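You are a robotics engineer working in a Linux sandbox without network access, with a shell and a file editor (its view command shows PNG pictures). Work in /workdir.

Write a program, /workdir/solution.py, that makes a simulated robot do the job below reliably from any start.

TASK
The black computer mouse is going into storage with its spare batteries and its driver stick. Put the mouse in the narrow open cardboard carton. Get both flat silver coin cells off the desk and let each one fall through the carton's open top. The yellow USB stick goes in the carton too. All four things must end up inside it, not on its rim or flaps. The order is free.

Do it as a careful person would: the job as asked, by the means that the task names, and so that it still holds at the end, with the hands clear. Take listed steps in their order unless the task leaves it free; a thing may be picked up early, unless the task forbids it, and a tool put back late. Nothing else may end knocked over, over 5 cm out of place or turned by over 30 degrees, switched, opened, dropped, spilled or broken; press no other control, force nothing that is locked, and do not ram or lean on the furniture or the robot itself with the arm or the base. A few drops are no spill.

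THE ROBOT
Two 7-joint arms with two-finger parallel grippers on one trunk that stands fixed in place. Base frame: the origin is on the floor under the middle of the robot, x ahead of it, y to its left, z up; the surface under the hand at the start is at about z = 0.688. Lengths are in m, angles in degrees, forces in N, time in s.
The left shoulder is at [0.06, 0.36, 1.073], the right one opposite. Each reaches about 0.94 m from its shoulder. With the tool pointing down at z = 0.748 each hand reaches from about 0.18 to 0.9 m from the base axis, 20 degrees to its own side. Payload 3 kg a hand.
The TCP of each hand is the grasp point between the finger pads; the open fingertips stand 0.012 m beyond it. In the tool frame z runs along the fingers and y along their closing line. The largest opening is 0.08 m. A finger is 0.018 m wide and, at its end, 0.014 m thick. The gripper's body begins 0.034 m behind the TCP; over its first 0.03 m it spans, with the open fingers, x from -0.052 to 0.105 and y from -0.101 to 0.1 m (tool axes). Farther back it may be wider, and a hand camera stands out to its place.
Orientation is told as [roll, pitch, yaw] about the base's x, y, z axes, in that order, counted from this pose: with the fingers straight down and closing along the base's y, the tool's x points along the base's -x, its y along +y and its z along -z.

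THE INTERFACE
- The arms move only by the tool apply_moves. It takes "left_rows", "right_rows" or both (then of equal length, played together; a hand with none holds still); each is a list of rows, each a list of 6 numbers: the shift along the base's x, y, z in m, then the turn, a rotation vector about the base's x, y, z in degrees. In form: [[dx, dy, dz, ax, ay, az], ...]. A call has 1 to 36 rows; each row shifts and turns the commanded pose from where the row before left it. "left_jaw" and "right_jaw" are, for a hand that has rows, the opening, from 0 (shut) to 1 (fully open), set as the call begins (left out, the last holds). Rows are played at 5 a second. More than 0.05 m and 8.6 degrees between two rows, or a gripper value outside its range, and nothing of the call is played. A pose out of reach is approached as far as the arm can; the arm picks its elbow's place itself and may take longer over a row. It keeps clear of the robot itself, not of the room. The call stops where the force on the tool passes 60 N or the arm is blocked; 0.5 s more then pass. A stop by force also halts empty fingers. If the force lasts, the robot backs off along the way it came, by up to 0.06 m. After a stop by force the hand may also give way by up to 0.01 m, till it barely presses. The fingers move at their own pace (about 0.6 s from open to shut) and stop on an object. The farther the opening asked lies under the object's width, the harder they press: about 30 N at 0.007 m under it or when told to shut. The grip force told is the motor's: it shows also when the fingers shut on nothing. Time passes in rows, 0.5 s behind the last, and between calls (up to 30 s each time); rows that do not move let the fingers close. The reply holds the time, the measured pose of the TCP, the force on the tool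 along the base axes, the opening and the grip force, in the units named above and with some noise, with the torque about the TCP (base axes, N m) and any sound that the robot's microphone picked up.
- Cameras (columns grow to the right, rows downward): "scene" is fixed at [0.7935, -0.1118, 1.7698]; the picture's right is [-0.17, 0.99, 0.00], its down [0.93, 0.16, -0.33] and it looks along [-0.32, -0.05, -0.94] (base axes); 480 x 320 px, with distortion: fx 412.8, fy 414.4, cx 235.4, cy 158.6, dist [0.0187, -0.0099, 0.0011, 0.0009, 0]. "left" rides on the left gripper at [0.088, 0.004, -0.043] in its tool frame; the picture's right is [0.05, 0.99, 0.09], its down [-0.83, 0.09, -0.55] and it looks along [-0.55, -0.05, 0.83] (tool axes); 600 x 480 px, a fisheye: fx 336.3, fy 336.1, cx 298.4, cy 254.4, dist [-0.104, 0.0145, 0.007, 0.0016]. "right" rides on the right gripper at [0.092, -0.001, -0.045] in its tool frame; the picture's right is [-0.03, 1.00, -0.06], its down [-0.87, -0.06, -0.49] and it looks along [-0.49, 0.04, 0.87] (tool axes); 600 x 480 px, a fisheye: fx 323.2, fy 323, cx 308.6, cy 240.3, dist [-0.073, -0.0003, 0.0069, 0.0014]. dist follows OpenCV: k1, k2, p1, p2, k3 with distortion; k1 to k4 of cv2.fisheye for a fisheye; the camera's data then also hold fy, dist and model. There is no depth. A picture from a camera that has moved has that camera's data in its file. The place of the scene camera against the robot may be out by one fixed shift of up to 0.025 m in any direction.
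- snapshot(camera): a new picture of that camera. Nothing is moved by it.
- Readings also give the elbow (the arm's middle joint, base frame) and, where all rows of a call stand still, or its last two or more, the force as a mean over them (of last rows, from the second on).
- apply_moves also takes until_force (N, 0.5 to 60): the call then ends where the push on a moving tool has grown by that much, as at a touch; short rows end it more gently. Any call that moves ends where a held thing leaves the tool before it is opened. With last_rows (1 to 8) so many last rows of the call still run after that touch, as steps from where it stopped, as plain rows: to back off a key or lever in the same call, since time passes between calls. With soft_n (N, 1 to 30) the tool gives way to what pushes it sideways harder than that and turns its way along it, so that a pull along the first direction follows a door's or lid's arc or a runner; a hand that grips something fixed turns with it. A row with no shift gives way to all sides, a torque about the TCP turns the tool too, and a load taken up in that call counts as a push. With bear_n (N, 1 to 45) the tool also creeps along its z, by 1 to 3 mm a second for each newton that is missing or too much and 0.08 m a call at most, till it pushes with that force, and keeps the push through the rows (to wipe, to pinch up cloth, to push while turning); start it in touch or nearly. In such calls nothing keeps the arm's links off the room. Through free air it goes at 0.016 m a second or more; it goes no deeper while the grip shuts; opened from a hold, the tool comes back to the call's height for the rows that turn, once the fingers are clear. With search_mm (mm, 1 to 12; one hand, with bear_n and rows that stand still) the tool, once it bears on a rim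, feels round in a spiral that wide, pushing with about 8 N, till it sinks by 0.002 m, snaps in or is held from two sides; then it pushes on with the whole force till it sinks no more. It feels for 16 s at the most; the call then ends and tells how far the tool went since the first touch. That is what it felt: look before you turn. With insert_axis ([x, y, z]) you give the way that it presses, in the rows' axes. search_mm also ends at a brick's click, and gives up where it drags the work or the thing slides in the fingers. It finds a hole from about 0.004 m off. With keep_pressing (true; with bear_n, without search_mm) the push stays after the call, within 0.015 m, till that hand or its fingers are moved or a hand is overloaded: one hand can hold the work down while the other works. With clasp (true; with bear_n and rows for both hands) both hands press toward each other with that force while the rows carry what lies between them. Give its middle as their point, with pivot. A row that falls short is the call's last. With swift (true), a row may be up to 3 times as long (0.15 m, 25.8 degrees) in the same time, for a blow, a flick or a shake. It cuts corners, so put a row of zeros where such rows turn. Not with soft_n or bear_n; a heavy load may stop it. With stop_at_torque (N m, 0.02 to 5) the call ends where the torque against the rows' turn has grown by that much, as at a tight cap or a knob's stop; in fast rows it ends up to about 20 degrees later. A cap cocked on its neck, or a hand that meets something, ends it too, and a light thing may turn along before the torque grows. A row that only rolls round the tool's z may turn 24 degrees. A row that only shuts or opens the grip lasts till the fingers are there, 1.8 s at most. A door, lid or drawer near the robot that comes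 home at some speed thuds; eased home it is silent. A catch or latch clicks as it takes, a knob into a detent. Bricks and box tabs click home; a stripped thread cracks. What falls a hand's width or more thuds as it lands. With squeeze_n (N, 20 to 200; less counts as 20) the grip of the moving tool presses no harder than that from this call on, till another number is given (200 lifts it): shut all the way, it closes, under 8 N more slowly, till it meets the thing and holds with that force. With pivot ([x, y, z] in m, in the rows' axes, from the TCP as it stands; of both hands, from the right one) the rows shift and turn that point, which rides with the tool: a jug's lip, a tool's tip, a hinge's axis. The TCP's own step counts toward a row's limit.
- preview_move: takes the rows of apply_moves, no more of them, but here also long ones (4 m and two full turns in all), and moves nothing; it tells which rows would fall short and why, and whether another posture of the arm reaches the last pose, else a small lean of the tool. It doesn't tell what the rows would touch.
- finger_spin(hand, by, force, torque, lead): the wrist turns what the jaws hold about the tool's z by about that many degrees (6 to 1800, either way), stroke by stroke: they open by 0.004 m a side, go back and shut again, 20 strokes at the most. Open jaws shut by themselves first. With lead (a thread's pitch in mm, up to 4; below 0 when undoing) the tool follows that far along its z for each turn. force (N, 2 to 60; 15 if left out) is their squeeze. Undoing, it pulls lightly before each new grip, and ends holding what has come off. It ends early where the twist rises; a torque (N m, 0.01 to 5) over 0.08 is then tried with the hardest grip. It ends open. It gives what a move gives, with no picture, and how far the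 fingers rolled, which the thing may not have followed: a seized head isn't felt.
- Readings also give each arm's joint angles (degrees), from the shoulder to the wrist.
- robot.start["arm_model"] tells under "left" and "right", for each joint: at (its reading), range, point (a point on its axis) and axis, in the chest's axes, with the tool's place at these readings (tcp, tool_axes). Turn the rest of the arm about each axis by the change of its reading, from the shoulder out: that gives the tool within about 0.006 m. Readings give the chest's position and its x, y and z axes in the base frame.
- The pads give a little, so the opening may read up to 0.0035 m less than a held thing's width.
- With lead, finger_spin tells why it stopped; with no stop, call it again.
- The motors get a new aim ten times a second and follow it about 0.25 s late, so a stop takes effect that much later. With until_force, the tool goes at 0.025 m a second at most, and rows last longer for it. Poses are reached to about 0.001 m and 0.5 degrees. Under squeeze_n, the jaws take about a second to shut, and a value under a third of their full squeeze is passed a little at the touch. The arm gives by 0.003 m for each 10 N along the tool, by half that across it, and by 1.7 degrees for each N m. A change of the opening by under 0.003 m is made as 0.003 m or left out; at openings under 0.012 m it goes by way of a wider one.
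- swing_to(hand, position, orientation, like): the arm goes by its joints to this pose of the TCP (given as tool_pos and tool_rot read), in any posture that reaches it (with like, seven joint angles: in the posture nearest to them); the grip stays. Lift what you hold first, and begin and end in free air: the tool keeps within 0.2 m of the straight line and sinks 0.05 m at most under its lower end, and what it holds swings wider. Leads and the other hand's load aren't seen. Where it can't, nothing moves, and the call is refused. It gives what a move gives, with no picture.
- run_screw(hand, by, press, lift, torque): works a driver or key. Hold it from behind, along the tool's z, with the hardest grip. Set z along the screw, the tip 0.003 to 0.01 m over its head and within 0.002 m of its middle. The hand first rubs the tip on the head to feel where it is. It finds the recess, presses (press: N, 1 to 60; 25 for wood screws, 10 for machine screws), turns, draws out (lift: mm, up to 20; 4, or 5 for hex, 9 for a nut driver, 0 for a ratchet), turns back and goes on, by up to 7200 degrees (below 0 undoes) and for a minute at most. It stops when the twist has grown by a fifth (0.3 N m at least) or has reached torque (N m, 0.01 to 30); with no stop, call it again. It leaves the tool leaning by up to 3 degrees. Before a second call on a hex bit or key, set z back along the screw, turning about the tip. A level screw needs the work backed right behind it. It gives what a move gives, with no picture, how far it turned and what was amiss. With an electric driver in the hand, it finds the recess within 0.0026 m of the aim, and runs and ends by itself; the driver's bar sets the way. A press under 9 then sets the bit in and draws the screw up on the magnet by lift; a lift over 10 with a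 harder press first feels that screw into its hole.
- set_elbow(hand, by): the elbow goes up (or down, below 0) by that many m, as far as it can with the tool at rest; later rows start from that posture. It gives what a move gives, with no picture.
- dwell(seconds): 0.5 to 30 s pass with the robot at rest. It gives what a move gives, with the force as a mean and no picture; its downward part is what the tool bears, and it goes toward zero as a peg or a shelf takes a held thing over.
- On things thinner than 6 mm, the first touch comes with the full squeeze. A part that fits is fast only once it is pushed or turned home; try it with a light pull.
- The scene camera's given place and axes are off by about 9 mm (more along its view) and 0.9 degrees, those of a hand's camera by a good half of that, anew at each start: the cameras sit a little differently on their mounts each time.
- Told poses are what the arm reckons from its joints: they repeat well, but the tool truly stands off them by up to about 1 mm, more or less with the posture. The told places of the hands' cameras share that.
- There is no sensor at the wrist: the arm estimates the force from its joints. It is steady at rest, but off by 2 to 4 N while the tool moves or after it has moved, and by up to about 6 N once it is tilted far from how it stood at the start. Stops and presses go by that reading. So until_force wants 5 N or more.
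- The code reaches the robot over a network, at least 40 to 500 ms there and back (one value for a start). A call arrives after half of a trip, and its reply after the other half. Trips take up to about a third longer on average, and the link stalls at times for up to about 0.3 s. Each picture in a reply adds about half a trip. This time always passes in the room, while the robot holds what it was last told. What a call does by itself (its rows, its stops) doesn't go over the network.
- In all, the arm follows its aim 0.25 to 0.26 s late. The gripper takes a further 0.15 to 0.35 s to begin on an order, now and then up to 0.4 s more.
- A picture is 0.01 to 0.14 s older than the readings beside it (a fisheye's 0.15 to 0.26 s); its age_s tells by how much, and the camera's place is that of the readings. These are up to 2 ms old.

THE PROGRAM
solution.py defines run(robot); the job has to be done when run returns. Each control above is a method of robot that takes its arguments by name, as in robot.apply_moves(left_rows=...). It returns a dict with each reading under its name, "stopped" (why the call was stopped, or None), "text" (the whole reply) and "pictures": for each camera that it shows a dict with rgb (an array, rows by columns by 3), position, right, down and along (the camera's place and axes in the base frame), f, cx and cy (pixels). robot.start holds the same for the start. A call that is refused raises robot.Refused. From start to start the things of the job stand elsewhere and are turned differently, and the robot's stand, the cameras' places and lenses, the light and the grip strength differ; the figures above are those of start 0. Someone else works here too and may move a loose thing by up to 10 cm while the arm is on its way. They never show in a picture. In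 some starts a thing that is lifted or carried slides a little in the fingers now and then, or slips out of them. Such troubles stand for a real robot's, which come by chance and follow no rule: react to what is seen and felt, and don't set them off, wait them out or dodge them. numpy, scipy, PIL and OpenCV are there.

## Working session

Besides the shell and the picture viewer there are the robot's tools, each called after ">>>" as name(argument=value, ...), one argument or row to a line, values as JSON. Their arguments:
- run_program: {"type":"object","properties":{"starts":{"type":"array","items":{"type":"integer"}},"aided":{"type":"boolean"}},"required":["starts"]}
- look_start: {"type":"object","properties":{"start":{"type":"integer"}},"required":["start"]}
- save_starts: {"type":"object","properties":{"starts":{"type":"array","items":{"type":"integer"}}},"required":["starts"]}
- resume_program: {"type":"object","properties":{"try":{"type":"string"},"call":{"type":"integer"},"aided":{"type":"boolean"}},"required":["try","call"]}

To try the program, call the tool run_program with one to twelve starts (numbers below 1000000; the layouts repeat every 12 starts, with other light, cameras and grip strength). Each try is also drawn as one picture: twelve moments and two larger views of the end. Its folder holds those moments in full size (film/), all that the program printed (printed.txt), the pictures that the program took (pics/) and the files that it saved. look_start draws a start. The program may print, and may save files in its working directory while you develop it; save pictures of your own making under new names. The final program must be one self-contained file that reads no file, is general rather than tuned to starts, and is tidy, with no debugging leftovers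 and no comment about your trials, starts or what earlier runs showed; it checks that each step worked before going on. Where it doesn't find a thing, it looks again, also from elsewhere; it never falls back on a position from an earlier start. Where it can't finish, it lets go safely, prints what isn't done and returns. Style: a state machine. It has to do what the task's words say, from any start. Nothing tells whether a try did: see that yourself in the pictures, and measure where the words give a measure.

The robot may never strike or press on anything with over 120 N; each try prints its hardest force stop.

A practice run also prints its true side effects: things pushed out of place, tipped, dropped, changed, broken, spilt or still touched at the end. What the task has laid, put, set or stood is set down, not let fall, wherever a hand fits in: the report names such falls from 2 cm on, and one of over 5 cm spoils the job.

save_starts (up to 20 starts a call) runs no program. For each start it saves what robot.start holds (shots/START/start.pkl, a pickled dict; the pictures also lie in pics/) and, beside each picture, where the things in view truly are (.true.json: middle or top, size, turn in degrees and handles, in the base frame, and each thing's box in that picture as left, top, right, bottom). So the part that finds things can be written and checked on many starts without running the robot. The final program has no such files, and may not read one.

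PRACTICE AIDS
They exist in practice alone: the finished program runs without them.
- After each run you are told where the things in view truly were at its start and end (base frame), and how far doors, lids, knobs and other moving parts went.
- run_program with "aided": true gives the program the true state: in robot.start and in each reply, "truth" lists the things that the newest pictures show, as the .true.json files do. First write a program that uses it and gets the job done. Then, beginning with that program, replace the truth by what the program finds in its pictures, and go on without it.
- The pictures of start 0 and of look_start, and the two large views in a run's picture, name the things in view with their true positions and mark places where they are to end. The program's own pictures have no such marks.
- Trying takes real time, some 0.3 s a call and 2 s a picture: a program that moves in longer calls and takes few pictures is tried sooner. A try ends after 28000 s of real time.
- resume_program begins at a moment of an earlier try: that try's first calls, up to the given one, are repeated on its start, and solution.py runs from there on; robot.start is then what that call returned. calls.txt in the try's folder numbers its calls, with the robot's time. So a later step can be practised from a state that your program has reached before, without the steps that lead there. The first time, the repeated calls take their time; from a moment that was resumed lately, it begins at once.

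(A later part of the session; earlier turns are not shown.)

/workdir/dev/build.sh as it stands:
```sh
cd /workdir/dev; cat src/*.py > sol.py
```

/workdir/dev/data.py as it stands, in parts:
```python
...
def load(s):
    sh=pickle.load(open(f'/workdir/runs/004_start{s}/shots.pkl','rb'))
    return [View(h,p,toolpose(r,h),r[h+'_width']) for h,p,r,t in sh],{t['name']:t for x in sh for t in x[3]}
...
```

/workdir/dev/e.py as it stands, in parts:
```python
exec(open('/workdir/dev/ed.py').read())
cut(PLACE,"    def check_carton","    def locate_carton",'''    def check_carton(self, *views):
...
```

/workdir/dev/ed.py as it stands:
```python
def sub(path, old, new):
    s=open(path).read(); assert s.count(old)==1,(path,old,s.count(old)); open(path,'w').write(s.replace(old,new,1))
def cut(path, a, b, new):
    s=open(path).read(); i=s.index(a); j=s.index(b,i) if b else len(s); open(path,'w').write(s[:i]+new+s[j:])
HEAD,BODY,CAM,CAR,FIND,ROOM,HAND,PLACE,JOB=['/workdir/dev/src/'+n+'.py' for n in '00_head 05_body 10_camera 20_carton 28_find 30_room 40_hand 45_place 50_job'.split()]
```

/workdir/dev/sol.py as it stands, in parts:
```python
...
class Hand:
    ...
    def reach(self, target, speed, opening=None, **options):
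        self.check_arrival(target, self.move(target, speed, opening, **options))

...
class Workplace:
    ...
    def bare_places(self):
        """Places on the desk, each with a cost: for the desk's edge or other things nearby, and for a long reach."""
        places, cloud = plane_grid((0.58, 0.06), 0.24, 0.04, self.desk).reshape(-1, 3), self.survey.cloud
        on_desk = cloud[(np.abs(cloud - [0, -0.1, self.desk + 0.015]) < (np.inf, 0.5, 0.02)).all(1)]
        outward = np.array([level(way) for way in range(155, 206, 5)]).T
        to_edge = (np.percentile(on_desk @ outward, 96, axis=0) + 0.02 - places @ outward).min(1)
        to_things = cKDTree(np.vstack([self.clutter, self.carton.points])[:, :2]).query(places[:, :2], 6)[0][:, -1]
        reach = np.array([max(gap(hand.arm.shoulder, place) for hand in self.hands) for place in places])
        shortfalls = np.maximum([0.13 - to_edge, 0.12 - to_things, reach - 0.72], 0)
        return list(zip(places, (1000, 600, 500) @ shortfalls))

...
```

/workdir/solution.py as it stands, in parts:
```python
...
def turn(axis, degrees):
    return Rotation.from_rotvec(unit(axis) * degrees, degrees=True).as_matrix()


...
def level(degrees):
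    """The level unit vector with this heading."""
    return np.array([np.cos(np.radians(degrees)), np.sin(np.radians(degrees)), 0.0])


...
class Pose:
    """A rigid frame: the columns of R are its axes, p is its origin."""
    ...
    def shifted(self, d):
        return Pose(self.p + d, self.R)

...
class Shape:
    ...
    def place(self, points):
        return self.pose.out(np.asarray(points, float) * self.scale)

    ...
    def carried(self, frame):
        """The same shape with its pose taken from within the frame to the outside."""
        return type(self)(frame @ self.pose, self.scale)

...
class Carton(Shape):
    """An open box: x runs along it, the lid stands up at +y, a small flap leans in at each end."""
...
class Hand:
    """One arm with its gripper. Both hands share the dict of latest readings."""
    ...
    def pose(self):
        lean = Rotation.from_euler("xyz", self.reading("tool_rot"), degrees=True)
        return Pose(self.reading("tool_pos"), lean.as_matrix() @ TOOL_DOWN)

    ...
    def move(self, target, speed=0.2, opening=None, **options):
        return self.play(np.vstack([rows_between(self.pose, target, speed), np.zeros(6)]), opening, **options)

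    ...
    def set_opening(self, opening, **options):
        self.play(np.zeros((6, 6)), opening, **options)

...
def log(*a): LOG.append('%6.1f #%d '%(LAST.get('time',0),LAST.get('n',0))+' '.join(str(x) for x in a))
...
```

View /tmp/a.png

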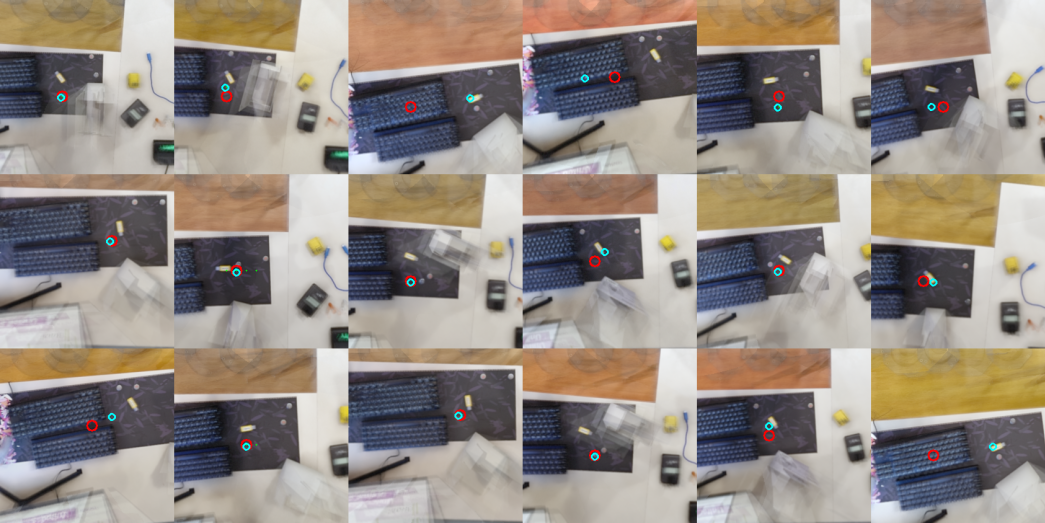

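```bash
cd /workdir && python3 - <<'E'
exec(open('dev/ed.py').read())
sub(PLACE,"96, axis=0) + 0.02 - places","96, axis=0) - places")
sub(PLACE,"[0.13 - to_edge, 0.12 - to_things, reach - 0.72]","[0.07 - to_edge, 0.12 - to_things, reach - 0.74]")
sub(PLACE,"return list(zip(places, (1000, 600, 500) @ shortfalls))","""bare = (to_edge > -0.01) & (to_things > 0.045)
        return list(zip(places[bare], (1000, 800, 500) @ shortfalls[:, bare]))""")
sub(PLACE,'"""Places on the desk, each with a cost: for the desk\'s edge or other things nearby, and for a long reach."""','"""Bare places on the desk, each with a cost for its edge or other things nearby and for a long reach."""')
E
sh dev/build.sh; OMP_NUM_THREADS=1 python3 dev/t6.py 019_start{24,25,26,27,28,29,30,31,32,33,34,35} 018_start{3,4,6,8,9,14} | sed -e "s/ *meeting//" -e 's/  */ /g' | cut -c1-75
```

```text
24 [' 74 0 0 [ 0.62 -0.0017 0.2655] 90'] 0.3s setdown 35 0.1s
25 [' 70 0 0 [ 0.6677 -0.0434 0.1971] 65'] 0.2s setdown 28 0.1s
26 [' 87 0 0 [0.62 0.2382 0.1994] 90'] 0.1s setdown 50 0.1s
27 [' 107 0 0 [0.58 0.2382 0.1991] 90'] 0.2s setdown 71 0.1s
28 [' 38 0 0 [0.66 0.0782 0.1997] 90'] 0.1s setdown 1 0.1s
29 [' 54 0 1 [ 0.6523 -0.0034 0.1967] 115'] 0.2s setdown 20 0.1s
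30 [' 63 0 1 [0.5 0.2382 0.1996] 90'] 0.2s setdown 26 0.1s
31 [' 38 0 0 [0.66 0.0382 0.1987] 90'] 0.1s setdown 0 0.1s
32 [' 62 0 0 [ 0.66 -0.0018 0.1986] 90'] 0.1s setdown 24 0.1s
33 [' 73 0 0 [0.62 0.1583 0.1954] 90'] 0.1s setdown 43 0.1s
34 [' 76 0 0 [0.62 0.0783 0.2664] 90'] 0.2s setdown 37 0.1s
35 [' 49 0 2 [ 0.7 -0.0018 0.1987] 90'] 0.1s setdown 10 0.1s
3 [' 76 0 0 [0.54 0.2782 0.199 ] 90'] 0.2s setdown 38 0.1s
4 [' 40 0 0 [0.62 0.0782 0.1998] 90'] 0.1s setdown 2 0.1s
6 [' 62 0 0 [0.5077 0.1965 0.1996] 65'] 0.2s setdown 20 0.1s
8 [' 40 0 0 [0.7 0.0382 0.1986] 90'] 0.1s setdown 2 0.1s
9 [' 75 0 0 [0.62 0.1583 0.1955] 90'] 0.1s setdown 46 0.1s
14 [' 97 0 0 [0.62 0.2382 0.1994] 90'] 0.1s setdown 60 0.1s
```

View /tmp/a.png

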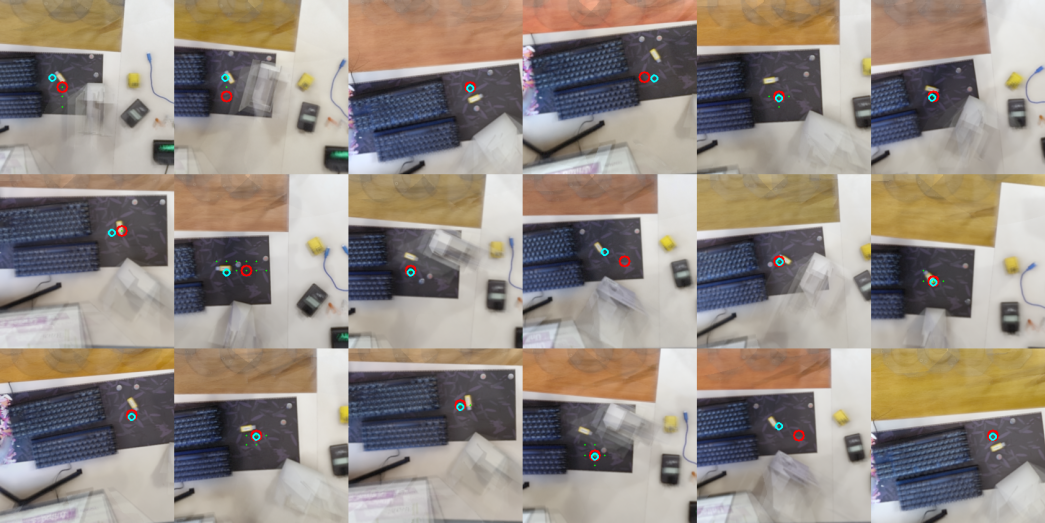

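```bash
cd /workdir && cat > dev/inject.py <<'E'

# ======== dev fault injection
PLAN=PLAN_HERE
RNG=[]
def rng():
    if not RNG: RNG.append(np.random.default_rng(int(SHOTS[0][1]['rgb'].sum())%99991))
    return RNG[0]
def drop(h):
    log('INJECT drop'); h.robot.apply_moves(**{h.name+'_rows':[[0]*6]*5,h.name+'_jaw':1.0}); h.set_opening(0)
_back=Hand.back_out
def back_out(h):
    if isinstance(h.load,Mouse) and PLAN and h.way_back:
        nose=h.load.pose.R[2,0]<-.8
        if PLAN[0]=='lift' and not nose:
            PLAN.pop(0); h.move(h.way_back[1],.08); h.move(h.pose.shifted(rng().uniform(.03,.15)*Z),.1); drop(h)
        elif PLAN[0]=='taker' and nose:
            PLAN.pop(0); h.move(h.way_back[1],.08); h.move(h.pose.shifted(rng().uniform(.0,.08)*Z),.1); drop(h)
        elif PLAN[0]=='over' and nose:
            PLAN.pop(0); h.move(h.way_back[1],.08); R=h.pose.R
            if h.load.carried(h.pose).pose.R[2,2]>0: h.move(Pose(h.pose.p+.09*R[:,2]*[1,1,0],R@turn(Y,80)),.1)
            drop(h)
    _back(h)
Hand.back_out=back_out
def _shift(name):
    g=getattr(Job,'do_'+name)
    def f(job):
        if PLAN and PLAN[0]=='carton_'+name:
            PLAN.pop(0); c=job.place.carton; d=rng().uniform(.03,.1)*level(rng().uniform(-100,100)); log('INJECT carton',d)
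            job.place.carton=Carton(Pose(c.pose.p+d,turn(Z,rng().uniform(-20,20))@c.pose.R),c.scale)
        return g(job)
    setattr(Job,'do_'+name,f)
_shift('pick'); _shift('release')
E
cat dev/dev.sh; cat > dev/inj.sh <<'E'
cd /workdir; sh dev/dev.sh; sed "s/PLAN_HERE/$1/" dev/inject.py >> solution.py
E
sh dev/inj.sh "['carton_pick','carton_release','over','taker']"; python3 -c "import solution"; rm -rf runs/00[5-9]_* runs/01[0-6]_*
```

```text
cd /workdir/dev; cat src/*.py > sol.py; cat sol.py log.py > ../solution.py
```

>>> run_program(
  starts=[7,28,29,27],
  aided=true,
)

```text
start 7: the program ran to its end; ended at 1179 s after 735 calls; force stops 0; side effects: none; picture: runs/020_start7/film.png
truly, at the start (base frame, m): mouse middle [0.599, -0.653, 0.797], turned -82.0 degrees; open game pad carton middle [0.867, -0.008, 0.883], turned -14.0 degrees; old coin cell middle [0.608, 0.098, 0.778], turned -44.0 degrees; coin cell middle [0.632, -0.012, 0.778], turned 10.0 degrees; usb stick middle [0.646, -0.072, 0.781], turned 2.0 degrees; front keyboard left alt key middle [0.566, -0.262, 0.804], slid to -0.0 (shut 0.0, open 0.004); front keyboard space key middle [0.575, -0.335, 0.805], slid to -0.0 (shut 0.0, open 0.004); front keyboard system key middle [0.563, -0.237, 0.804], slid to -0.0 (shut 0.0, open 0.004); front keyboard c key middle [0.589, -0.291, 0.804], slid to -0.0 (shut 0.0, open 0.004); front keyboard x key middle [0.587, -0.271, 0.804], slid to -0.0 (shut 0.0, open 0.004); front keyboard v key middle [0.592, -0.311, 0.804], slid to -0.0 (shut 0.0, open 0.004); front keyboard z key middle [0.584, -0.252, 0.804], slid to -0.0 (shut 0.0, open 0.004); front keyboard b key middle [0.594, -0.33, 0.804], slid to -0.0 (shut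 0.0, open 0.004); front keyboard left control key middle [0.559, -0.213, 0.804], slid to -0.0 (shut 0.0, open 0.004); front keyboard n key middle [0.596, -0.35, 0.804], slid to -0.0 (shut 0.0, open 0.004); front keyboard left shift key middle [0.58, -0.22, 0.804], slid to -0.0 (shut 0.0, open 0.004)
truly, at the end (base frame, m): mouse middle [0.664, 0.031, 0.797], turned -4.0 degrees; open game pad carton middle [0.865, -0.008, 0.883], turned -14.0 degrees; old coin cell middle [0.87, -0.008, 0.781], turned 56.0 degrees; coin cell middle [0.914, 0.0, 0.78], turned -177.0 degrees; usb stick middle [0.86, -0.027, 0.784], turned -131.0 degrees
truly, parts that move: front keyboard left alt key slides from 0 (shut) to 4 (open) mm: -0 at the start, -0 to -0 on the way, -0 at the end; front keyboard space key slides from 0 (shut) to 4 (open) mm: -0 at the start, -0 to -0 on the way, -0 at the end; front keyboard system key slides from 0 (shut) to 4 (open) mm: -0 at the start, -0 to -0 on the way, -0 at the end; front keyboard c key slides from 0 (shut) to 4 (open) mm: -0 at the start, -0 to -0 on the way, -0 at the end; front keyboard x key slides from 0 (shut) to 4 (open) mm: -0 at the start, -0 to -0 on the way, -0 at the end; front keyboard v key slides from 0 (shut) to 4 (open) mm: -0 at the start, -0 to -0 on the way, -0 at the end; front keyboard z key slides from 0 (shut) to 4 (open) mm: -0 at the start, -0 to -0 on the way, -0 at the end; front keyboard b key slides from 0 (shut) to 4 (open) mm: -0 at the start, -0 to -0 on the way, -0 at the end
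pick: the carton is no longer where it was
pick: the coin cell slipped out of the fingers
release: the carton is no longer where it was
find_carton: the coin cell slipped out of the fingers
pick: the left hand missed the coin cell
pick: the coin cell is no longer where it was
hand_over: the mouse slipped out of the fingers
inspect: the right hand fell short of its aim (out of reach)
inspect: the right hand fell short of its aim (out of reach)
Not done: 1 mouse is not in the carton.

start 28: the program ran to its end; ended at 806 s after 482 calls; force stops 1, the hardest at 78 N; side effects: none; picture: runs/020_start28/film.png
truly, at the start (base frame, m): mouse middle [0.564, -0.567, 0.816], turned -82.0 degrees; open game pad carton middle [0.779, 0.244, 0.906], turned 67.0 degrees; old coin cell middle [0.567, 0.17, 0.796], turned -98.0 degrees; coin cell middle [0.502, 0.194, 0.796], turned 144.0 degrees; usb stick middle [0.589, 0.028, 0.799], turned -171.0 degrees
truly, at the end (base frame, m): mouse middle [0.792, 0.243, 0.851], turned 62.0 degrees; open game pad carton middle [0.779, 0.244, 0.906], turned 67.0 degrees; usb stick middle [0.795, 0.29, 0.802], turned 51.0 degrees; microphone gain knob middle [0.488, -0.711, 1.04], turned to 0.0 degrees (shut 0.0, open 240.0); microphone middle [0.487, -0.705, 0.99], turned to -0.0 degrees (shut -20.0, open 30.0)
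truly, parts that move: microphone gain knob turns from 0 (shut) to 240 (open) degrees: 0 at the start, 0 to 0 on the way, 0 at the end; microphone turns from -20 (shut) to 30 (open) degrees: -0 at the start, -0 to -0 on the way, -0 at the end; microphone light button slides from 0 (shut) to 2 (open) mm: -0 at the start, -0 to -0 on the way, -0 at the end; microphone mute button slides from 0 (shut) to 2 (open) mm: -0 at the start, -0 to -0 on the way, -0 at the end; battery tester test button slides from 0 (shut) to 2 (open) mm: -0 at the start, -0 to -0 on the way, -0 at the end; rear keyboard left control key slides from 0 (shut) to 4 (open) mm: -0 at the start, -0 to -0 on the way, -0 at the end; front keyboard escape key slides from 0 (shut) to 4 (open) mm: -0 at the start, -0 to -0 on the way, -0 at the end; rear keyboard left shift key slides from 0 (shut) to 4 (open) mm: -0 at the start, -0 to -0 on the way, -0 at the end
pick: the carton is no longer where it was
release: the carton is no longer where it was
find_carton: the left hand fell short of its aim (stopped (left hand): the force on the tool passed its limit at 78 N (the readings are from after the stop); the commanded pose is now the measured one)
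pick: the coin cell slipped out of the fingers
hand_over: the mouse slipped out of the fingers
hand_over: the mouse slipped out of the fingers
release: the mouse has shifted in the fingers

start 29: the program ran to its end; ended at 969 s after 521 calls; force stops 0; side effects: coin new was dropped, not set down; picture: runs/020_start29/film.png
truly, at the start (base frame, m): mouse middle [0.666, -0.562, 0.746], turned -76.0 degrees; open game pad carton middle [0.733, 0.125, 0.828], turned 156.0 degrees; old coin cell middle [0.628, 0.127, 0.728], turned 20.0 degrees; coin cell middle [0.553, 0.082, 0.728], turned -100.0 degrees; usb stick middle [0.627, -0.025, 0.73], turned 166.0 degrees; front keyboard left alt key middle [0.593, -0.201, 0.753], slid to -0.0 (shut 0.0, open 0.003); front keyboard system key middle [0.588, -0.178, 0.753], slid to -0.0 (shut 0.0, open 0.003); front keyboard x key middle [0.614, -0.208, 0.752], slid to -0.0 (shut 0.0, open 0.003); front keyboard space key middle [0.61, -0.269, 0.753], slid to -0.0 (shut 0.0, open 0.003); front keyboard c key middle [0.618, -0.226, 0.752], slid to -0.0 (shut 0.0, open 0.003); front keyboard z key middle [0.61, -0.19, 0.752], slid to -0.0 (shut 0.0, open 0.003); front keyboard v key middle [0.623, -0.244, 0.752], slid to -0.0 (shut 0.0, open 0.003); front keyboard left control key middle [0.582, -0.156, 0.753], slid to -0.0 (shut 0.0, open 0.003); front keyboard b key middle [0.627, -0.262, 0.752], slid to -0.0 (shut 0.0, open 0.003); front keyboard left shift key middle [0.603, -0.161, 0.752], slid to -0.0 (shut 0.0, open 0.003); front keyboard d key middle [0.634, -0.213, 0.752], slid to -0.0 (shut 0.0, open 0.003)
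truly, at the end (base frame, m): mouse middle [0.76, 0.124, 0.778], turned 154.0 degrees; open game pad carton middle [0.736, 0.12, 0.828], turned 159.0 degrees; coin cell middle [0.76, 0.17, 0.728], turned -170.0 degrees; usb stick middle [0.746, 0.133, 0.734], turned 87.0 degrees; microphone gain knob middle [0.611, -0.698, 0.949], turned to 0.0 degrees (shut 0.0, open 240.0)
truly, parts that move: front keyboard left alt key slides from 0 (shut) to 3 (open) mm: -0 at the start, -0 to -0 on the way, -0 at the end; front keyboard system key slides from 0 (shut) to 3 (open) mm: -0 at the start, -0 to -0 on the way, -0 at the end; front keyboard x key slides from 0 (shut) to 3 (open) mm: -0 at the start, -0 to -0 on the way, -0 at the end; front keyboard space key slides from 0 (shut) to 3 (open) mm: -0 at the start, -0 to -0 on the way, -0 at the end; front keyboard c key slides from 0 (shut) to 3 (open) mm: -0 at the start, -0 to -0 on the way, -0 at the end; front keyboard z key slides from 0 (shut) to 3 (open) mm: -0 at the start, -0 to -0 on the way, -0 at the end; front keyboard v key slides from 0 (shut) to 3 (open) mm: -0 at the start, -0 to -0 on the way, -0 at the end; front keyboard left control key slides from 0 (shut) to 3 (open) mm: -0 at the start, -0 to -0 on the way, -0 at the end
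pick: the carton is no longer where it was
release: the carton is no longer where it was
find_carton: the coin cell slipped out of the fingers
pick: the coin cell slipped out of the fingers
hand_over: the mouse slipped out of the fingers
hand_over: the mouse slipped out of the fingers
release: the mouse has shifted in the fingers

start 27: the program ran to its end; ended at 1254 s after 668 calls; force stops 0; side effects: none; picture: runs/020_start27/film.png
truly, at the start (base frame, m): mouse middle [0.519, -0.329, 0.805], turned -77.0 degrees; open game pad carton middle [0.69, 0.49, 0.892], turned 87.0 degrees; old coin cell middle [0.423, 0.28, 0.786], turned -80.0 degrees; coin cell middle [0.427, 0.21, 0.786], turned 10.0 degrees; usb stick middle [0.493, 0.266, 0.788], turned 123.0 degrees; front keyboard v key middle [0.48, 0.016, 0.812], slid to -0.0 (shut 0.0, open 0.004); front keyboard f key middle [0.498, 0.03, 0.812], slid to -0.0 (shut 0.0, open 0.004); front keyboard c key middle [0.476, 0.035, 0.812], slid to -0.0 (shut 0.0, open 0.004); front keyboard g key middle [0.502, 0.01, 0.812], slid to -0.0 (shut 0.0, open 0.004); front keyboard b key middle [0.485, -0.004, 0.812], slid to -0.0 (shut 0.0, open 0.004); front keyboard space key middle [0.466, -0.011, 0.812], slid to -0.0 (shut 0.0, open 0.004); front keyboard t key middle [0.521, 0.019, 0.812], slid to -0.0 (shut 0.0, open 0.004); front keyboard d key middle [0.494, 0.049, 0.812], slid to -0.0 (shut 0.0, open 0.004); front keyboard r key middle [0.516, 0.039, 0.812], slid to -0.0 (shut 0.0, open 0.004); front keyboard h key middle [0.506, -0.01, 0.812], slid to -0.0 (shut 0.0, open 0.004); front keyboard x key middle [0.472, 0.055, 0.812], slid to -0.0 (shut 0.0, open 0.004)
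truly, at the end (base frame, m): mouse middle [0.576, 0.394, 0.801], turned 173.0 degrees; open game pad carton middle [0.692, 0.49, 0.892], turned 87.0 degrees; old coin cell middle [0.716, 0.493, 0.787], turned 73.0 degrees; usb stick middle [0.706, 0.424, 0.814], turned 16.0 degrees; microphone gain knob middle [0.455, -0.474, 1.024], turned to 0.0 degrees (shut 0.0, open 240.0); microphone middle [0.454, -0.469, 0.975], turned to -0.1 degrees (shut -20.0, open 30.0); microphone light button middle [0.424, -0.514, 0.972], slid to -0.0 (shut 0.0, open 0.002); microphone mute button middle [0.429, -0.53, 0.975], slid to -0.0 (shut 0.0, open 0.002); headphones middle [0.488, -0.553, 0.889], turned -100.0 degrees; microphone arm upper link middle [0.612, -0.663, 0.961], turned to 0.0 degrees (shut -5.0, open 70.0); coiled usb lead middle [0.611, -0.671, 0.928], turned -85.0 degrees
truly, parts that move: front keyboard v key slides from 0 (shut) to 4 (open) mm: -0 at the start, -0 to -0 on the way, -0 at the end; front keyboard f key slides from 0 (shut) to 4 (open) mm: -0 at the start, -0 to -0 on the way, -0 at the end; front keyboard c key slides from 0 (shut) to 4 (open) mm: -0 at the start, -0 to -0 on the way, -0 at the end; front keyboard g key slides from 0 (shut) to 4 (open) mm: -0 at the start, -0 to -0 on the way, -0 at the end; front keyboard b key slides from 0 (shut) to 4 (open) mm: -0 at the start, -0 to -0 on the way, -0 at the end; front keyboard space key slides from 0 (shut) to 4 (open) mm: -0 at the start, -0 to -0 on the way, -0 at the end; front keyboard t key slides from 0 (shut) to 4 (open) mm: -0 at the start, -0 to -0 on the way, -0 at the end; front keyboard d key slides from 0 (shut) to 4 (open) mm: -0 at the start, -0 to -0 on the way, -0 at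 the end
pick: the carton is no longer where it was
release: the carton is no longer where it was
hand_over: the mouse slipped out of the fingers
hand_over: the mouse slipped out of the fingers
Not done: 1 mouse is not in the carton.
```

```bash
cd /workdir && ls runs | tail -20 && wc -l dev/src/*.py
```

```text
018_start4
018_start6
018_start8
018_start9
019_start24
019_start25
019_start26
019_start27
019_start28
019_start29
019_start30
019_start31
019_start32
019_start33
019_start34
019_start35
020_start27
020_start28
020_start29
020_start7
   85 dev/src/00_head.py
  128 dev/src/05_body.py
  199 dev/src/10_camera.py
  283 dev/src/20_carton.py
  201 dev/src/28_find.py
  256 dev/src/30_room.py
  149 dev/src/40_hand.py
  260 dev/src/45_place.py
  304 dev/src/50_job.py
 1865 total
```

```bash
cd /workdir && cat dev/src/50_job.py
```

```text
# ---------------------------------------------------------------- the job

class State(Enum):
    SURVEY = auto()         # calibrate the cameras, find the desk and the carton
    SEARCH = auto()         # look anew for things that are missing
    CHOOSE = auto()         # decide what comes next
    INSPECT = auto()        # take a close look at it
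    PICK = auto()
    HAND_OVER = auto()      # regrip the mouse by its nose, so that it goes in tail first
    RELEASE = auto()
    VERIFY = auto()         # see whether it has ended up inside
    RECOVER = auto()        # get back to free air after a setback
    FIND_CARTON = auto()
    SET_DOWN = auto()       # put down what cannot be packed as it is held
    FINISH = auto()
    END = auto()


class Job:
    """The state machine. Each state is a method that gives the next state or raises Setback."""

    WANTED = Counter({Stick: 1, Cell: 2, Mouse: 1})
    PATIENCE = 12           # setbacks with one thing before it is given up
    TRIES = 4               # setbacks at one place or with one hold before something else is tried

    def __init__(self, robot):
        self.place = Workplace(robot)
        self.leads = []
        self.missed = []                    # things as they lay when picking them up failed
        self.searched = False               # whether the desk has been searched since the last thing left a hand
        self.thing = self.hand = None       # what is being dealt with, and by which hand
        self.handed_over = self.carton_in_doubt = False
        self.tries_with_hold = 0
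        self.picked = Counter()
        self.let_in = Counter()             # things that have left the fingers over the carton's mouth
        self.packed = Counter()             # things that are known to be inside
        self.setbacks = Counter()           # by kind of thing and by state
        self.visits = Counter()

    def run(self):
        state = State.SURVEY
        while state is not State.END:
            self.visits[state] += 1
            try:
                state = getattr(self, f"do_{state.name.lower()}")()
            except Setback as setback:
                print(f"{state.name.lower()}: {setback}")
                state = self.after_setback(state, setback)
        for kind, count in (self.WANTED - self.packed).items():
            print(f"Not done: {count} {kind.NAME} is not in the carton.")

    def after_setback(self, state, setback):
        self.setbacks.update([type(self.thing), state])
        if state is State.FINISH:
            return State.END
        if state is State.SURVEY:
            return State.SURVEY if self.setbacks[state] < self.TRIES else State.FINISH
        if state is State.SET_DOWN and self.setbacks[state] >= self.TRIES:
            return State.FINISH
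        held_up_at_mouth = state is State.RELEASE and self.hand.way_back and self.hand.load
        self.carton_in_doubt |= isinstance(setback, CartonMoved) or bool(held_up_at_mouth)
        if state in (State.INSPECT, State.PICK) and not (self.hand.load or self.hand.lost):
            self.missed.append(self.thing)
            self.leads.append(Lead(self.thing, 0.8))
        return State.RECOVER

    @property
    def carton_gone(self):
        return self.setbacks[State.FIND_CARTON] >= self.TRIES

    def given_up(self, kind):
        return self.carton_gone or self.setbacks[kind] >= self.PATIENCE * self.WANTED[kind]

    def kinds_due(self):
        """What is to be packed next. The mouse goes in last, since it would hide the rest."""
        missing = [kind for kind in self.WANTED - self.packed if not self.given_up(kind)]
        return [kind for kind in missing if kind is not Mouse] or missing

    def collect_leads(self, views):
        """Notes where the missing things seem to lie. What has gone in at the mouth must show clearly to count."""
        self.leads = []
        for kind, count in (self.WANTED - self.packed).items():
            least = kind.FROM_AFAR + 0.1 * (self.let_in[kind] >= self.WANTED[kind])
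            self.leads += self.place.find(kind, views, *kind.SEARCH_AREA, least)[:count + 1]

    def forget_leads(self, place):
        self.leads = [lead for lead in self.leads if gap(lead.thing.pose.p, place) > 0.012]

    def misses(self, thing):
        return sum(type(other) is type(thing) and gap(other.pose.p, thing.pose.p) < 0.012 for other in self.missed)

    def note_let_in(self, kind):
        self.let_in[kind] += 1
        self.searched = False

    def hand_for_mouse(self, mouse):
        """The hand that will hand it over, unless that cannot get at it."""
        fetcher = self.place.other(self.place.packing_hand)
        too_far = gap(fetcher.arm.shoulder, mouse.pose.p) > 0.8
        in_reach = gap(self.place.packing_hand.arm.shoulder, mouse.pose.p) < 0.85
        return self.place.packing_hand if in_reach and (too_far or self.misses(mouse) >= 2) else fetcher

    def way_on(self):
        """What is to happen to the thing that is held."""
        if not isinstance(self.thing, Mouse) or self.handed_over:
            return State.RELEASE
        camera_at_tail = self.hand.load.pose.R[0, 0] < 0
        return State.HAND_OVER if camera_at_tail and self.hand is not self.place.packing_hand else State.SET_DOWN

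    def sight(self, thing, tolerance):
        """Makes sure that the thing still lies there, and gives how far it is off across the line of sight."""
        view = self.place.look(self.hand)
        seen = thing.sighted(view)
        if seen:
            ray, off = unit(thing.pose.p - view.pose.p), seen.pose.p - thing.pose.p
            off -= ray * (off @ ray)
            if np.linalg.norm(off) < tolerance:
                return off * [1, 1, 0]
        if self.misses(thing) < 2:
            raise Setback(f"the {thing.NAME} is no longer where it was")
        return np.zeros(3)      # it has been found here time and again, so it is this one view that fails

    # ---- the states

    def do_survey(self):
        retries = self.visits[State.SURVEY] - 1
        self.place.measure(self.place.take_overview(0.025 * retries * level(130 * retries)))
        self.collect_leads(self.place.survey.views)
        return State.CHOOSE

    def do_search(self):
        self.setbacks.update(3 * self.kinds_due())
        angle = 40 * self.visits[State.SEARCH]
        self.collect_leads(self.place.take_overview(0.03 * level(angle)) + self.place.look_round_carton(angle))
        self.searched = True
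        return State.CHOOSE

    def do_choose(self):
        self.thing = None
        if not self.kinds_due():
            return State.FINISH
        leads = [lead for lead in self.leads
                 if type(lead.thing) in self.kinds_due() and self.misses(lead.thing) < self.TRIES]
        if leads:
            lead = max(leads, key=lambda lead: lead.score - 0.1 * self.misses(lead.thing))
            self.leads.remove(lead)
            self.thing = lead.thing
            return State.INSPECT
        # what went in at the mouth and is nowhere outside lies hidden in the carton
        outside = Counter(type(lead.thing) for lead in self.leads)
        hidden = (self.let_in & (self.WANTED - outside)) - self.packed
        if self.searched and hidden:
            self.packed += hidden
            return State.CHOOSE
        return State.SEARCH

    def do_inspect(self):
        place, guess = self.place, self.thing
        spot = guess.pose.at_height(place.desk).p
        if isinstance(guess, Mouse):
            self.hand = self.hand_for_mouse(guess)
            offsets = np.array([(-0.1, -0.14, 0.42), (0.04, 0.02, 0.48), (-0.08, 0.17, 0.5), (-0.24, 0.07, 0.48),
                                (-0.1, 0.03, 0.46)]) * [1, -place.packing_hand.side, 1]
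        else:
            self.hand = place.hand_for((spot + place.carton.pose.p) / 2)
            away = heading(place.carton.outward(spot))
            offsets = [0.08 * level(away + swing) + (place.cruise_height - place.desk + 0.07) * Z for swing in (-55, 55)]
        views = place.look_round(self.hand, spot, offsets)
        seen = [lead for kind in self.kinds_due()
                for lead in place.find(kind, views, spot, 0.2, kind.FROM_CLOSE)[:self.WANTED[kind]]]
        for lead in seen:
            self.forget_leads(lead.thing.pose.p)
        self.leads += seen
        there = [thing for thing, _ in seen if type(thing) is type(guess) and gap(thing.pose.p, spot) < 0.06]
        if not there:
            return State.CHOOSE
        self.thing = min(there, key=lambda thing: gap(thing.pose.p, spot))
        self.forget_leads(self.thing.pose.p)
        if isinstance(guess, Mouse):
            if not self.picked[Mouse]:
                place.map_round_mouse(self.thing, views)
            place.clear_place(guess)
            place.clear_place(self.thing)
        return State.PICK

    def do_pick(self):
        place, hand, thing = self.place, self.hand, self.thing
        is_mouse = isinstance(thing, Mouse)
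        options = waist_options(thing, place.desk + 0.4) if is_mouse else pinch_options(thing, place.cruise_height)
        others = [place.other(hand)] + [other for other, _ in self.leads if not isinstance(other, Mouse)]
        # to get at a thing that lies right against the carton, the hand may ease the carton aside a little
        rooms = [place.room(*others, give=-give * place.carton.outward(thing.pose.p)) for give in (0, 0.007, 0.014)]
        route = place.plan(hand, options, f"to the {thing.NAME}", rooms)
        middle, near, goal = route.poses[1:]
        place.travel(hand, route)
        place.check_carton(place.look(hand), place.look(place.other(hand)))
        hand.follow([middle], 0.12, route.opening)
        place.check_carton(place.look(place.other(hand)))
        shift = 0.8 * self.sight(thing, 0.006)
        thing, near, goal = thing.carried(Pose(shift)), near.shifted(shift), goal.shifted(shift)
        hand.follow([near], 0.06)
        self.sight(thing, 0.005)
        if is_mouse:
            hand.follow([goal], 0.02, until_force=6)
        else:
            hand.follow([goal.shifted(0.007 * Z)], 0.02, until_force=6)
            hand.play(np.tile([0, 0, -0.001, 0, 0, 0], (14, 1)), until_force=5)
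        hand.grip(thing, 20 if isinstance(thing, Cell) else 40)
        self.picked[type(thing)] += 1
        self.handed_over, self.tries_with_hold = False, 0
        hand.back_out()
        return self.way_on()

    def do_hand_over(self):
        place, giver = self.place, self.hand
        taker = place.other(giver)
        place.park(taker)
        offer, fetch = place.plan_meeting(giver, taker)
        place.travel(giver, offer)
        giver.follow(offer.poses[1:], 0.12)
        place.travel(taker, fetch)
        taker.follow([fetch.poses[1], fetch.poses[2] @ Pose(-0.05 * Z)], 0.1, MAX_OPENING)
        mouse = place.refit_load(giver, place.look(taker), place.look(giver))
        grip = mouse.pose @ nose_grip(giver)
        taker.reach(grip @ Pose(-0.03 * Z), 0.06)
        taker.reach(grip, 0.025, until_force=6)
        taker.grip(mouse, 40)
        self.hand, self.handed_over, self.tries_with_hold = taker, True, 0
        giver.let_go(MAX_OPENING)
        giver.back_out()
        taker.back_out()
        place.refit_load(taker, place.look(taker), place.look(giver))
        return State.RELEASE

    def do_release(self):
        place, hand = self.place, self.hand
        watcher = place.other(hand)
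        place.park(watcher)
        route = place.plan(hand, release_options(place.carton, hand), "into the carton")
        place.travel(hand, route)
        view = place.look(hand)
        place.check_carton(view, place.look(watcher))
        if isinstance(hand.load, Mouse):
            planned = hand.load.carried(hand.pose)
            if np.abs(place.refit_load(hand, view).points - planned.points)[:, :2].max() > 0.005:
                raise Setback("the mouse has shifted in the fingers")
        hand.follow(route.poses[1:], 0.025, until_force=6)
        place.check_carton(place.look(watcher))
        hand.let_go(route.opening)
        self.note_let_in(type(self.thing))
        hand.back_out()
        return State.VERIFY

    def do_verify(self):
        self.packed |= self.place.look_into_carton() & self.let_in
        return State.CHOOSE

    def do_recover(self):
        place = self.place
        for hand in sorted(place.hands, key=lambda hand: bool(hand.load)):
            hand.back_out()
        if self.carton_in_doubt and not self.carton_gone:
            return State.FIND_CARTON
        if self.thing is None:
            return State.CHOOSE
        kind, hand = type(self.thing), self.hand
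        if hand.lost:
            self.thing, hand.lost = hand.lost, None
            if not place.carton.covers(self.thing.pose.p, 0.06):
                return State.INSPECT
            self.note_let_in(kind)
            self.leads.append(Lead(self.thing, 0.6))
            return State.VERIFY
        if not hand.load:
            return State.CHOOSE
        self.tries_with_hold += 1
        return State.SET_DOWN if self.tries_with_hold >= self.TRIES or self.given_up(kind) else self.way_on()

    def do_find_carton(self):
        self.place.locate_carton(25 * self.setbacks[State.FIND_CARTON])
        self.carton_in_doubt = False
        return State.RECOVER

    def do_set_down(self):
        place, hand = self.place, self.hand
        place.park(place.other(hand))
        route = place.plan(hand, set_down_options(hand, place.bare_places(), place.cruise_height), "down to the desk")
        place.travel(hand, route)
        hand.follow([route.poses[-1].shifted(0.04 * Z)], 0.1)
        self.leads.append(Lead(hand.put_down(0.046), 1.0))
        self.setbacks[type(self.thing)] += 1
        return State.CHOOSE

    def do_finish(self):
        for hand in self.place.hands:
            hand.back_out()
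            if hand.load:
                hand.put_down(hand.pose.p[2] - self.place.desk)
            self.place.park(hand)
        return State.END


def run(robot):
    Job(robot).run()
```

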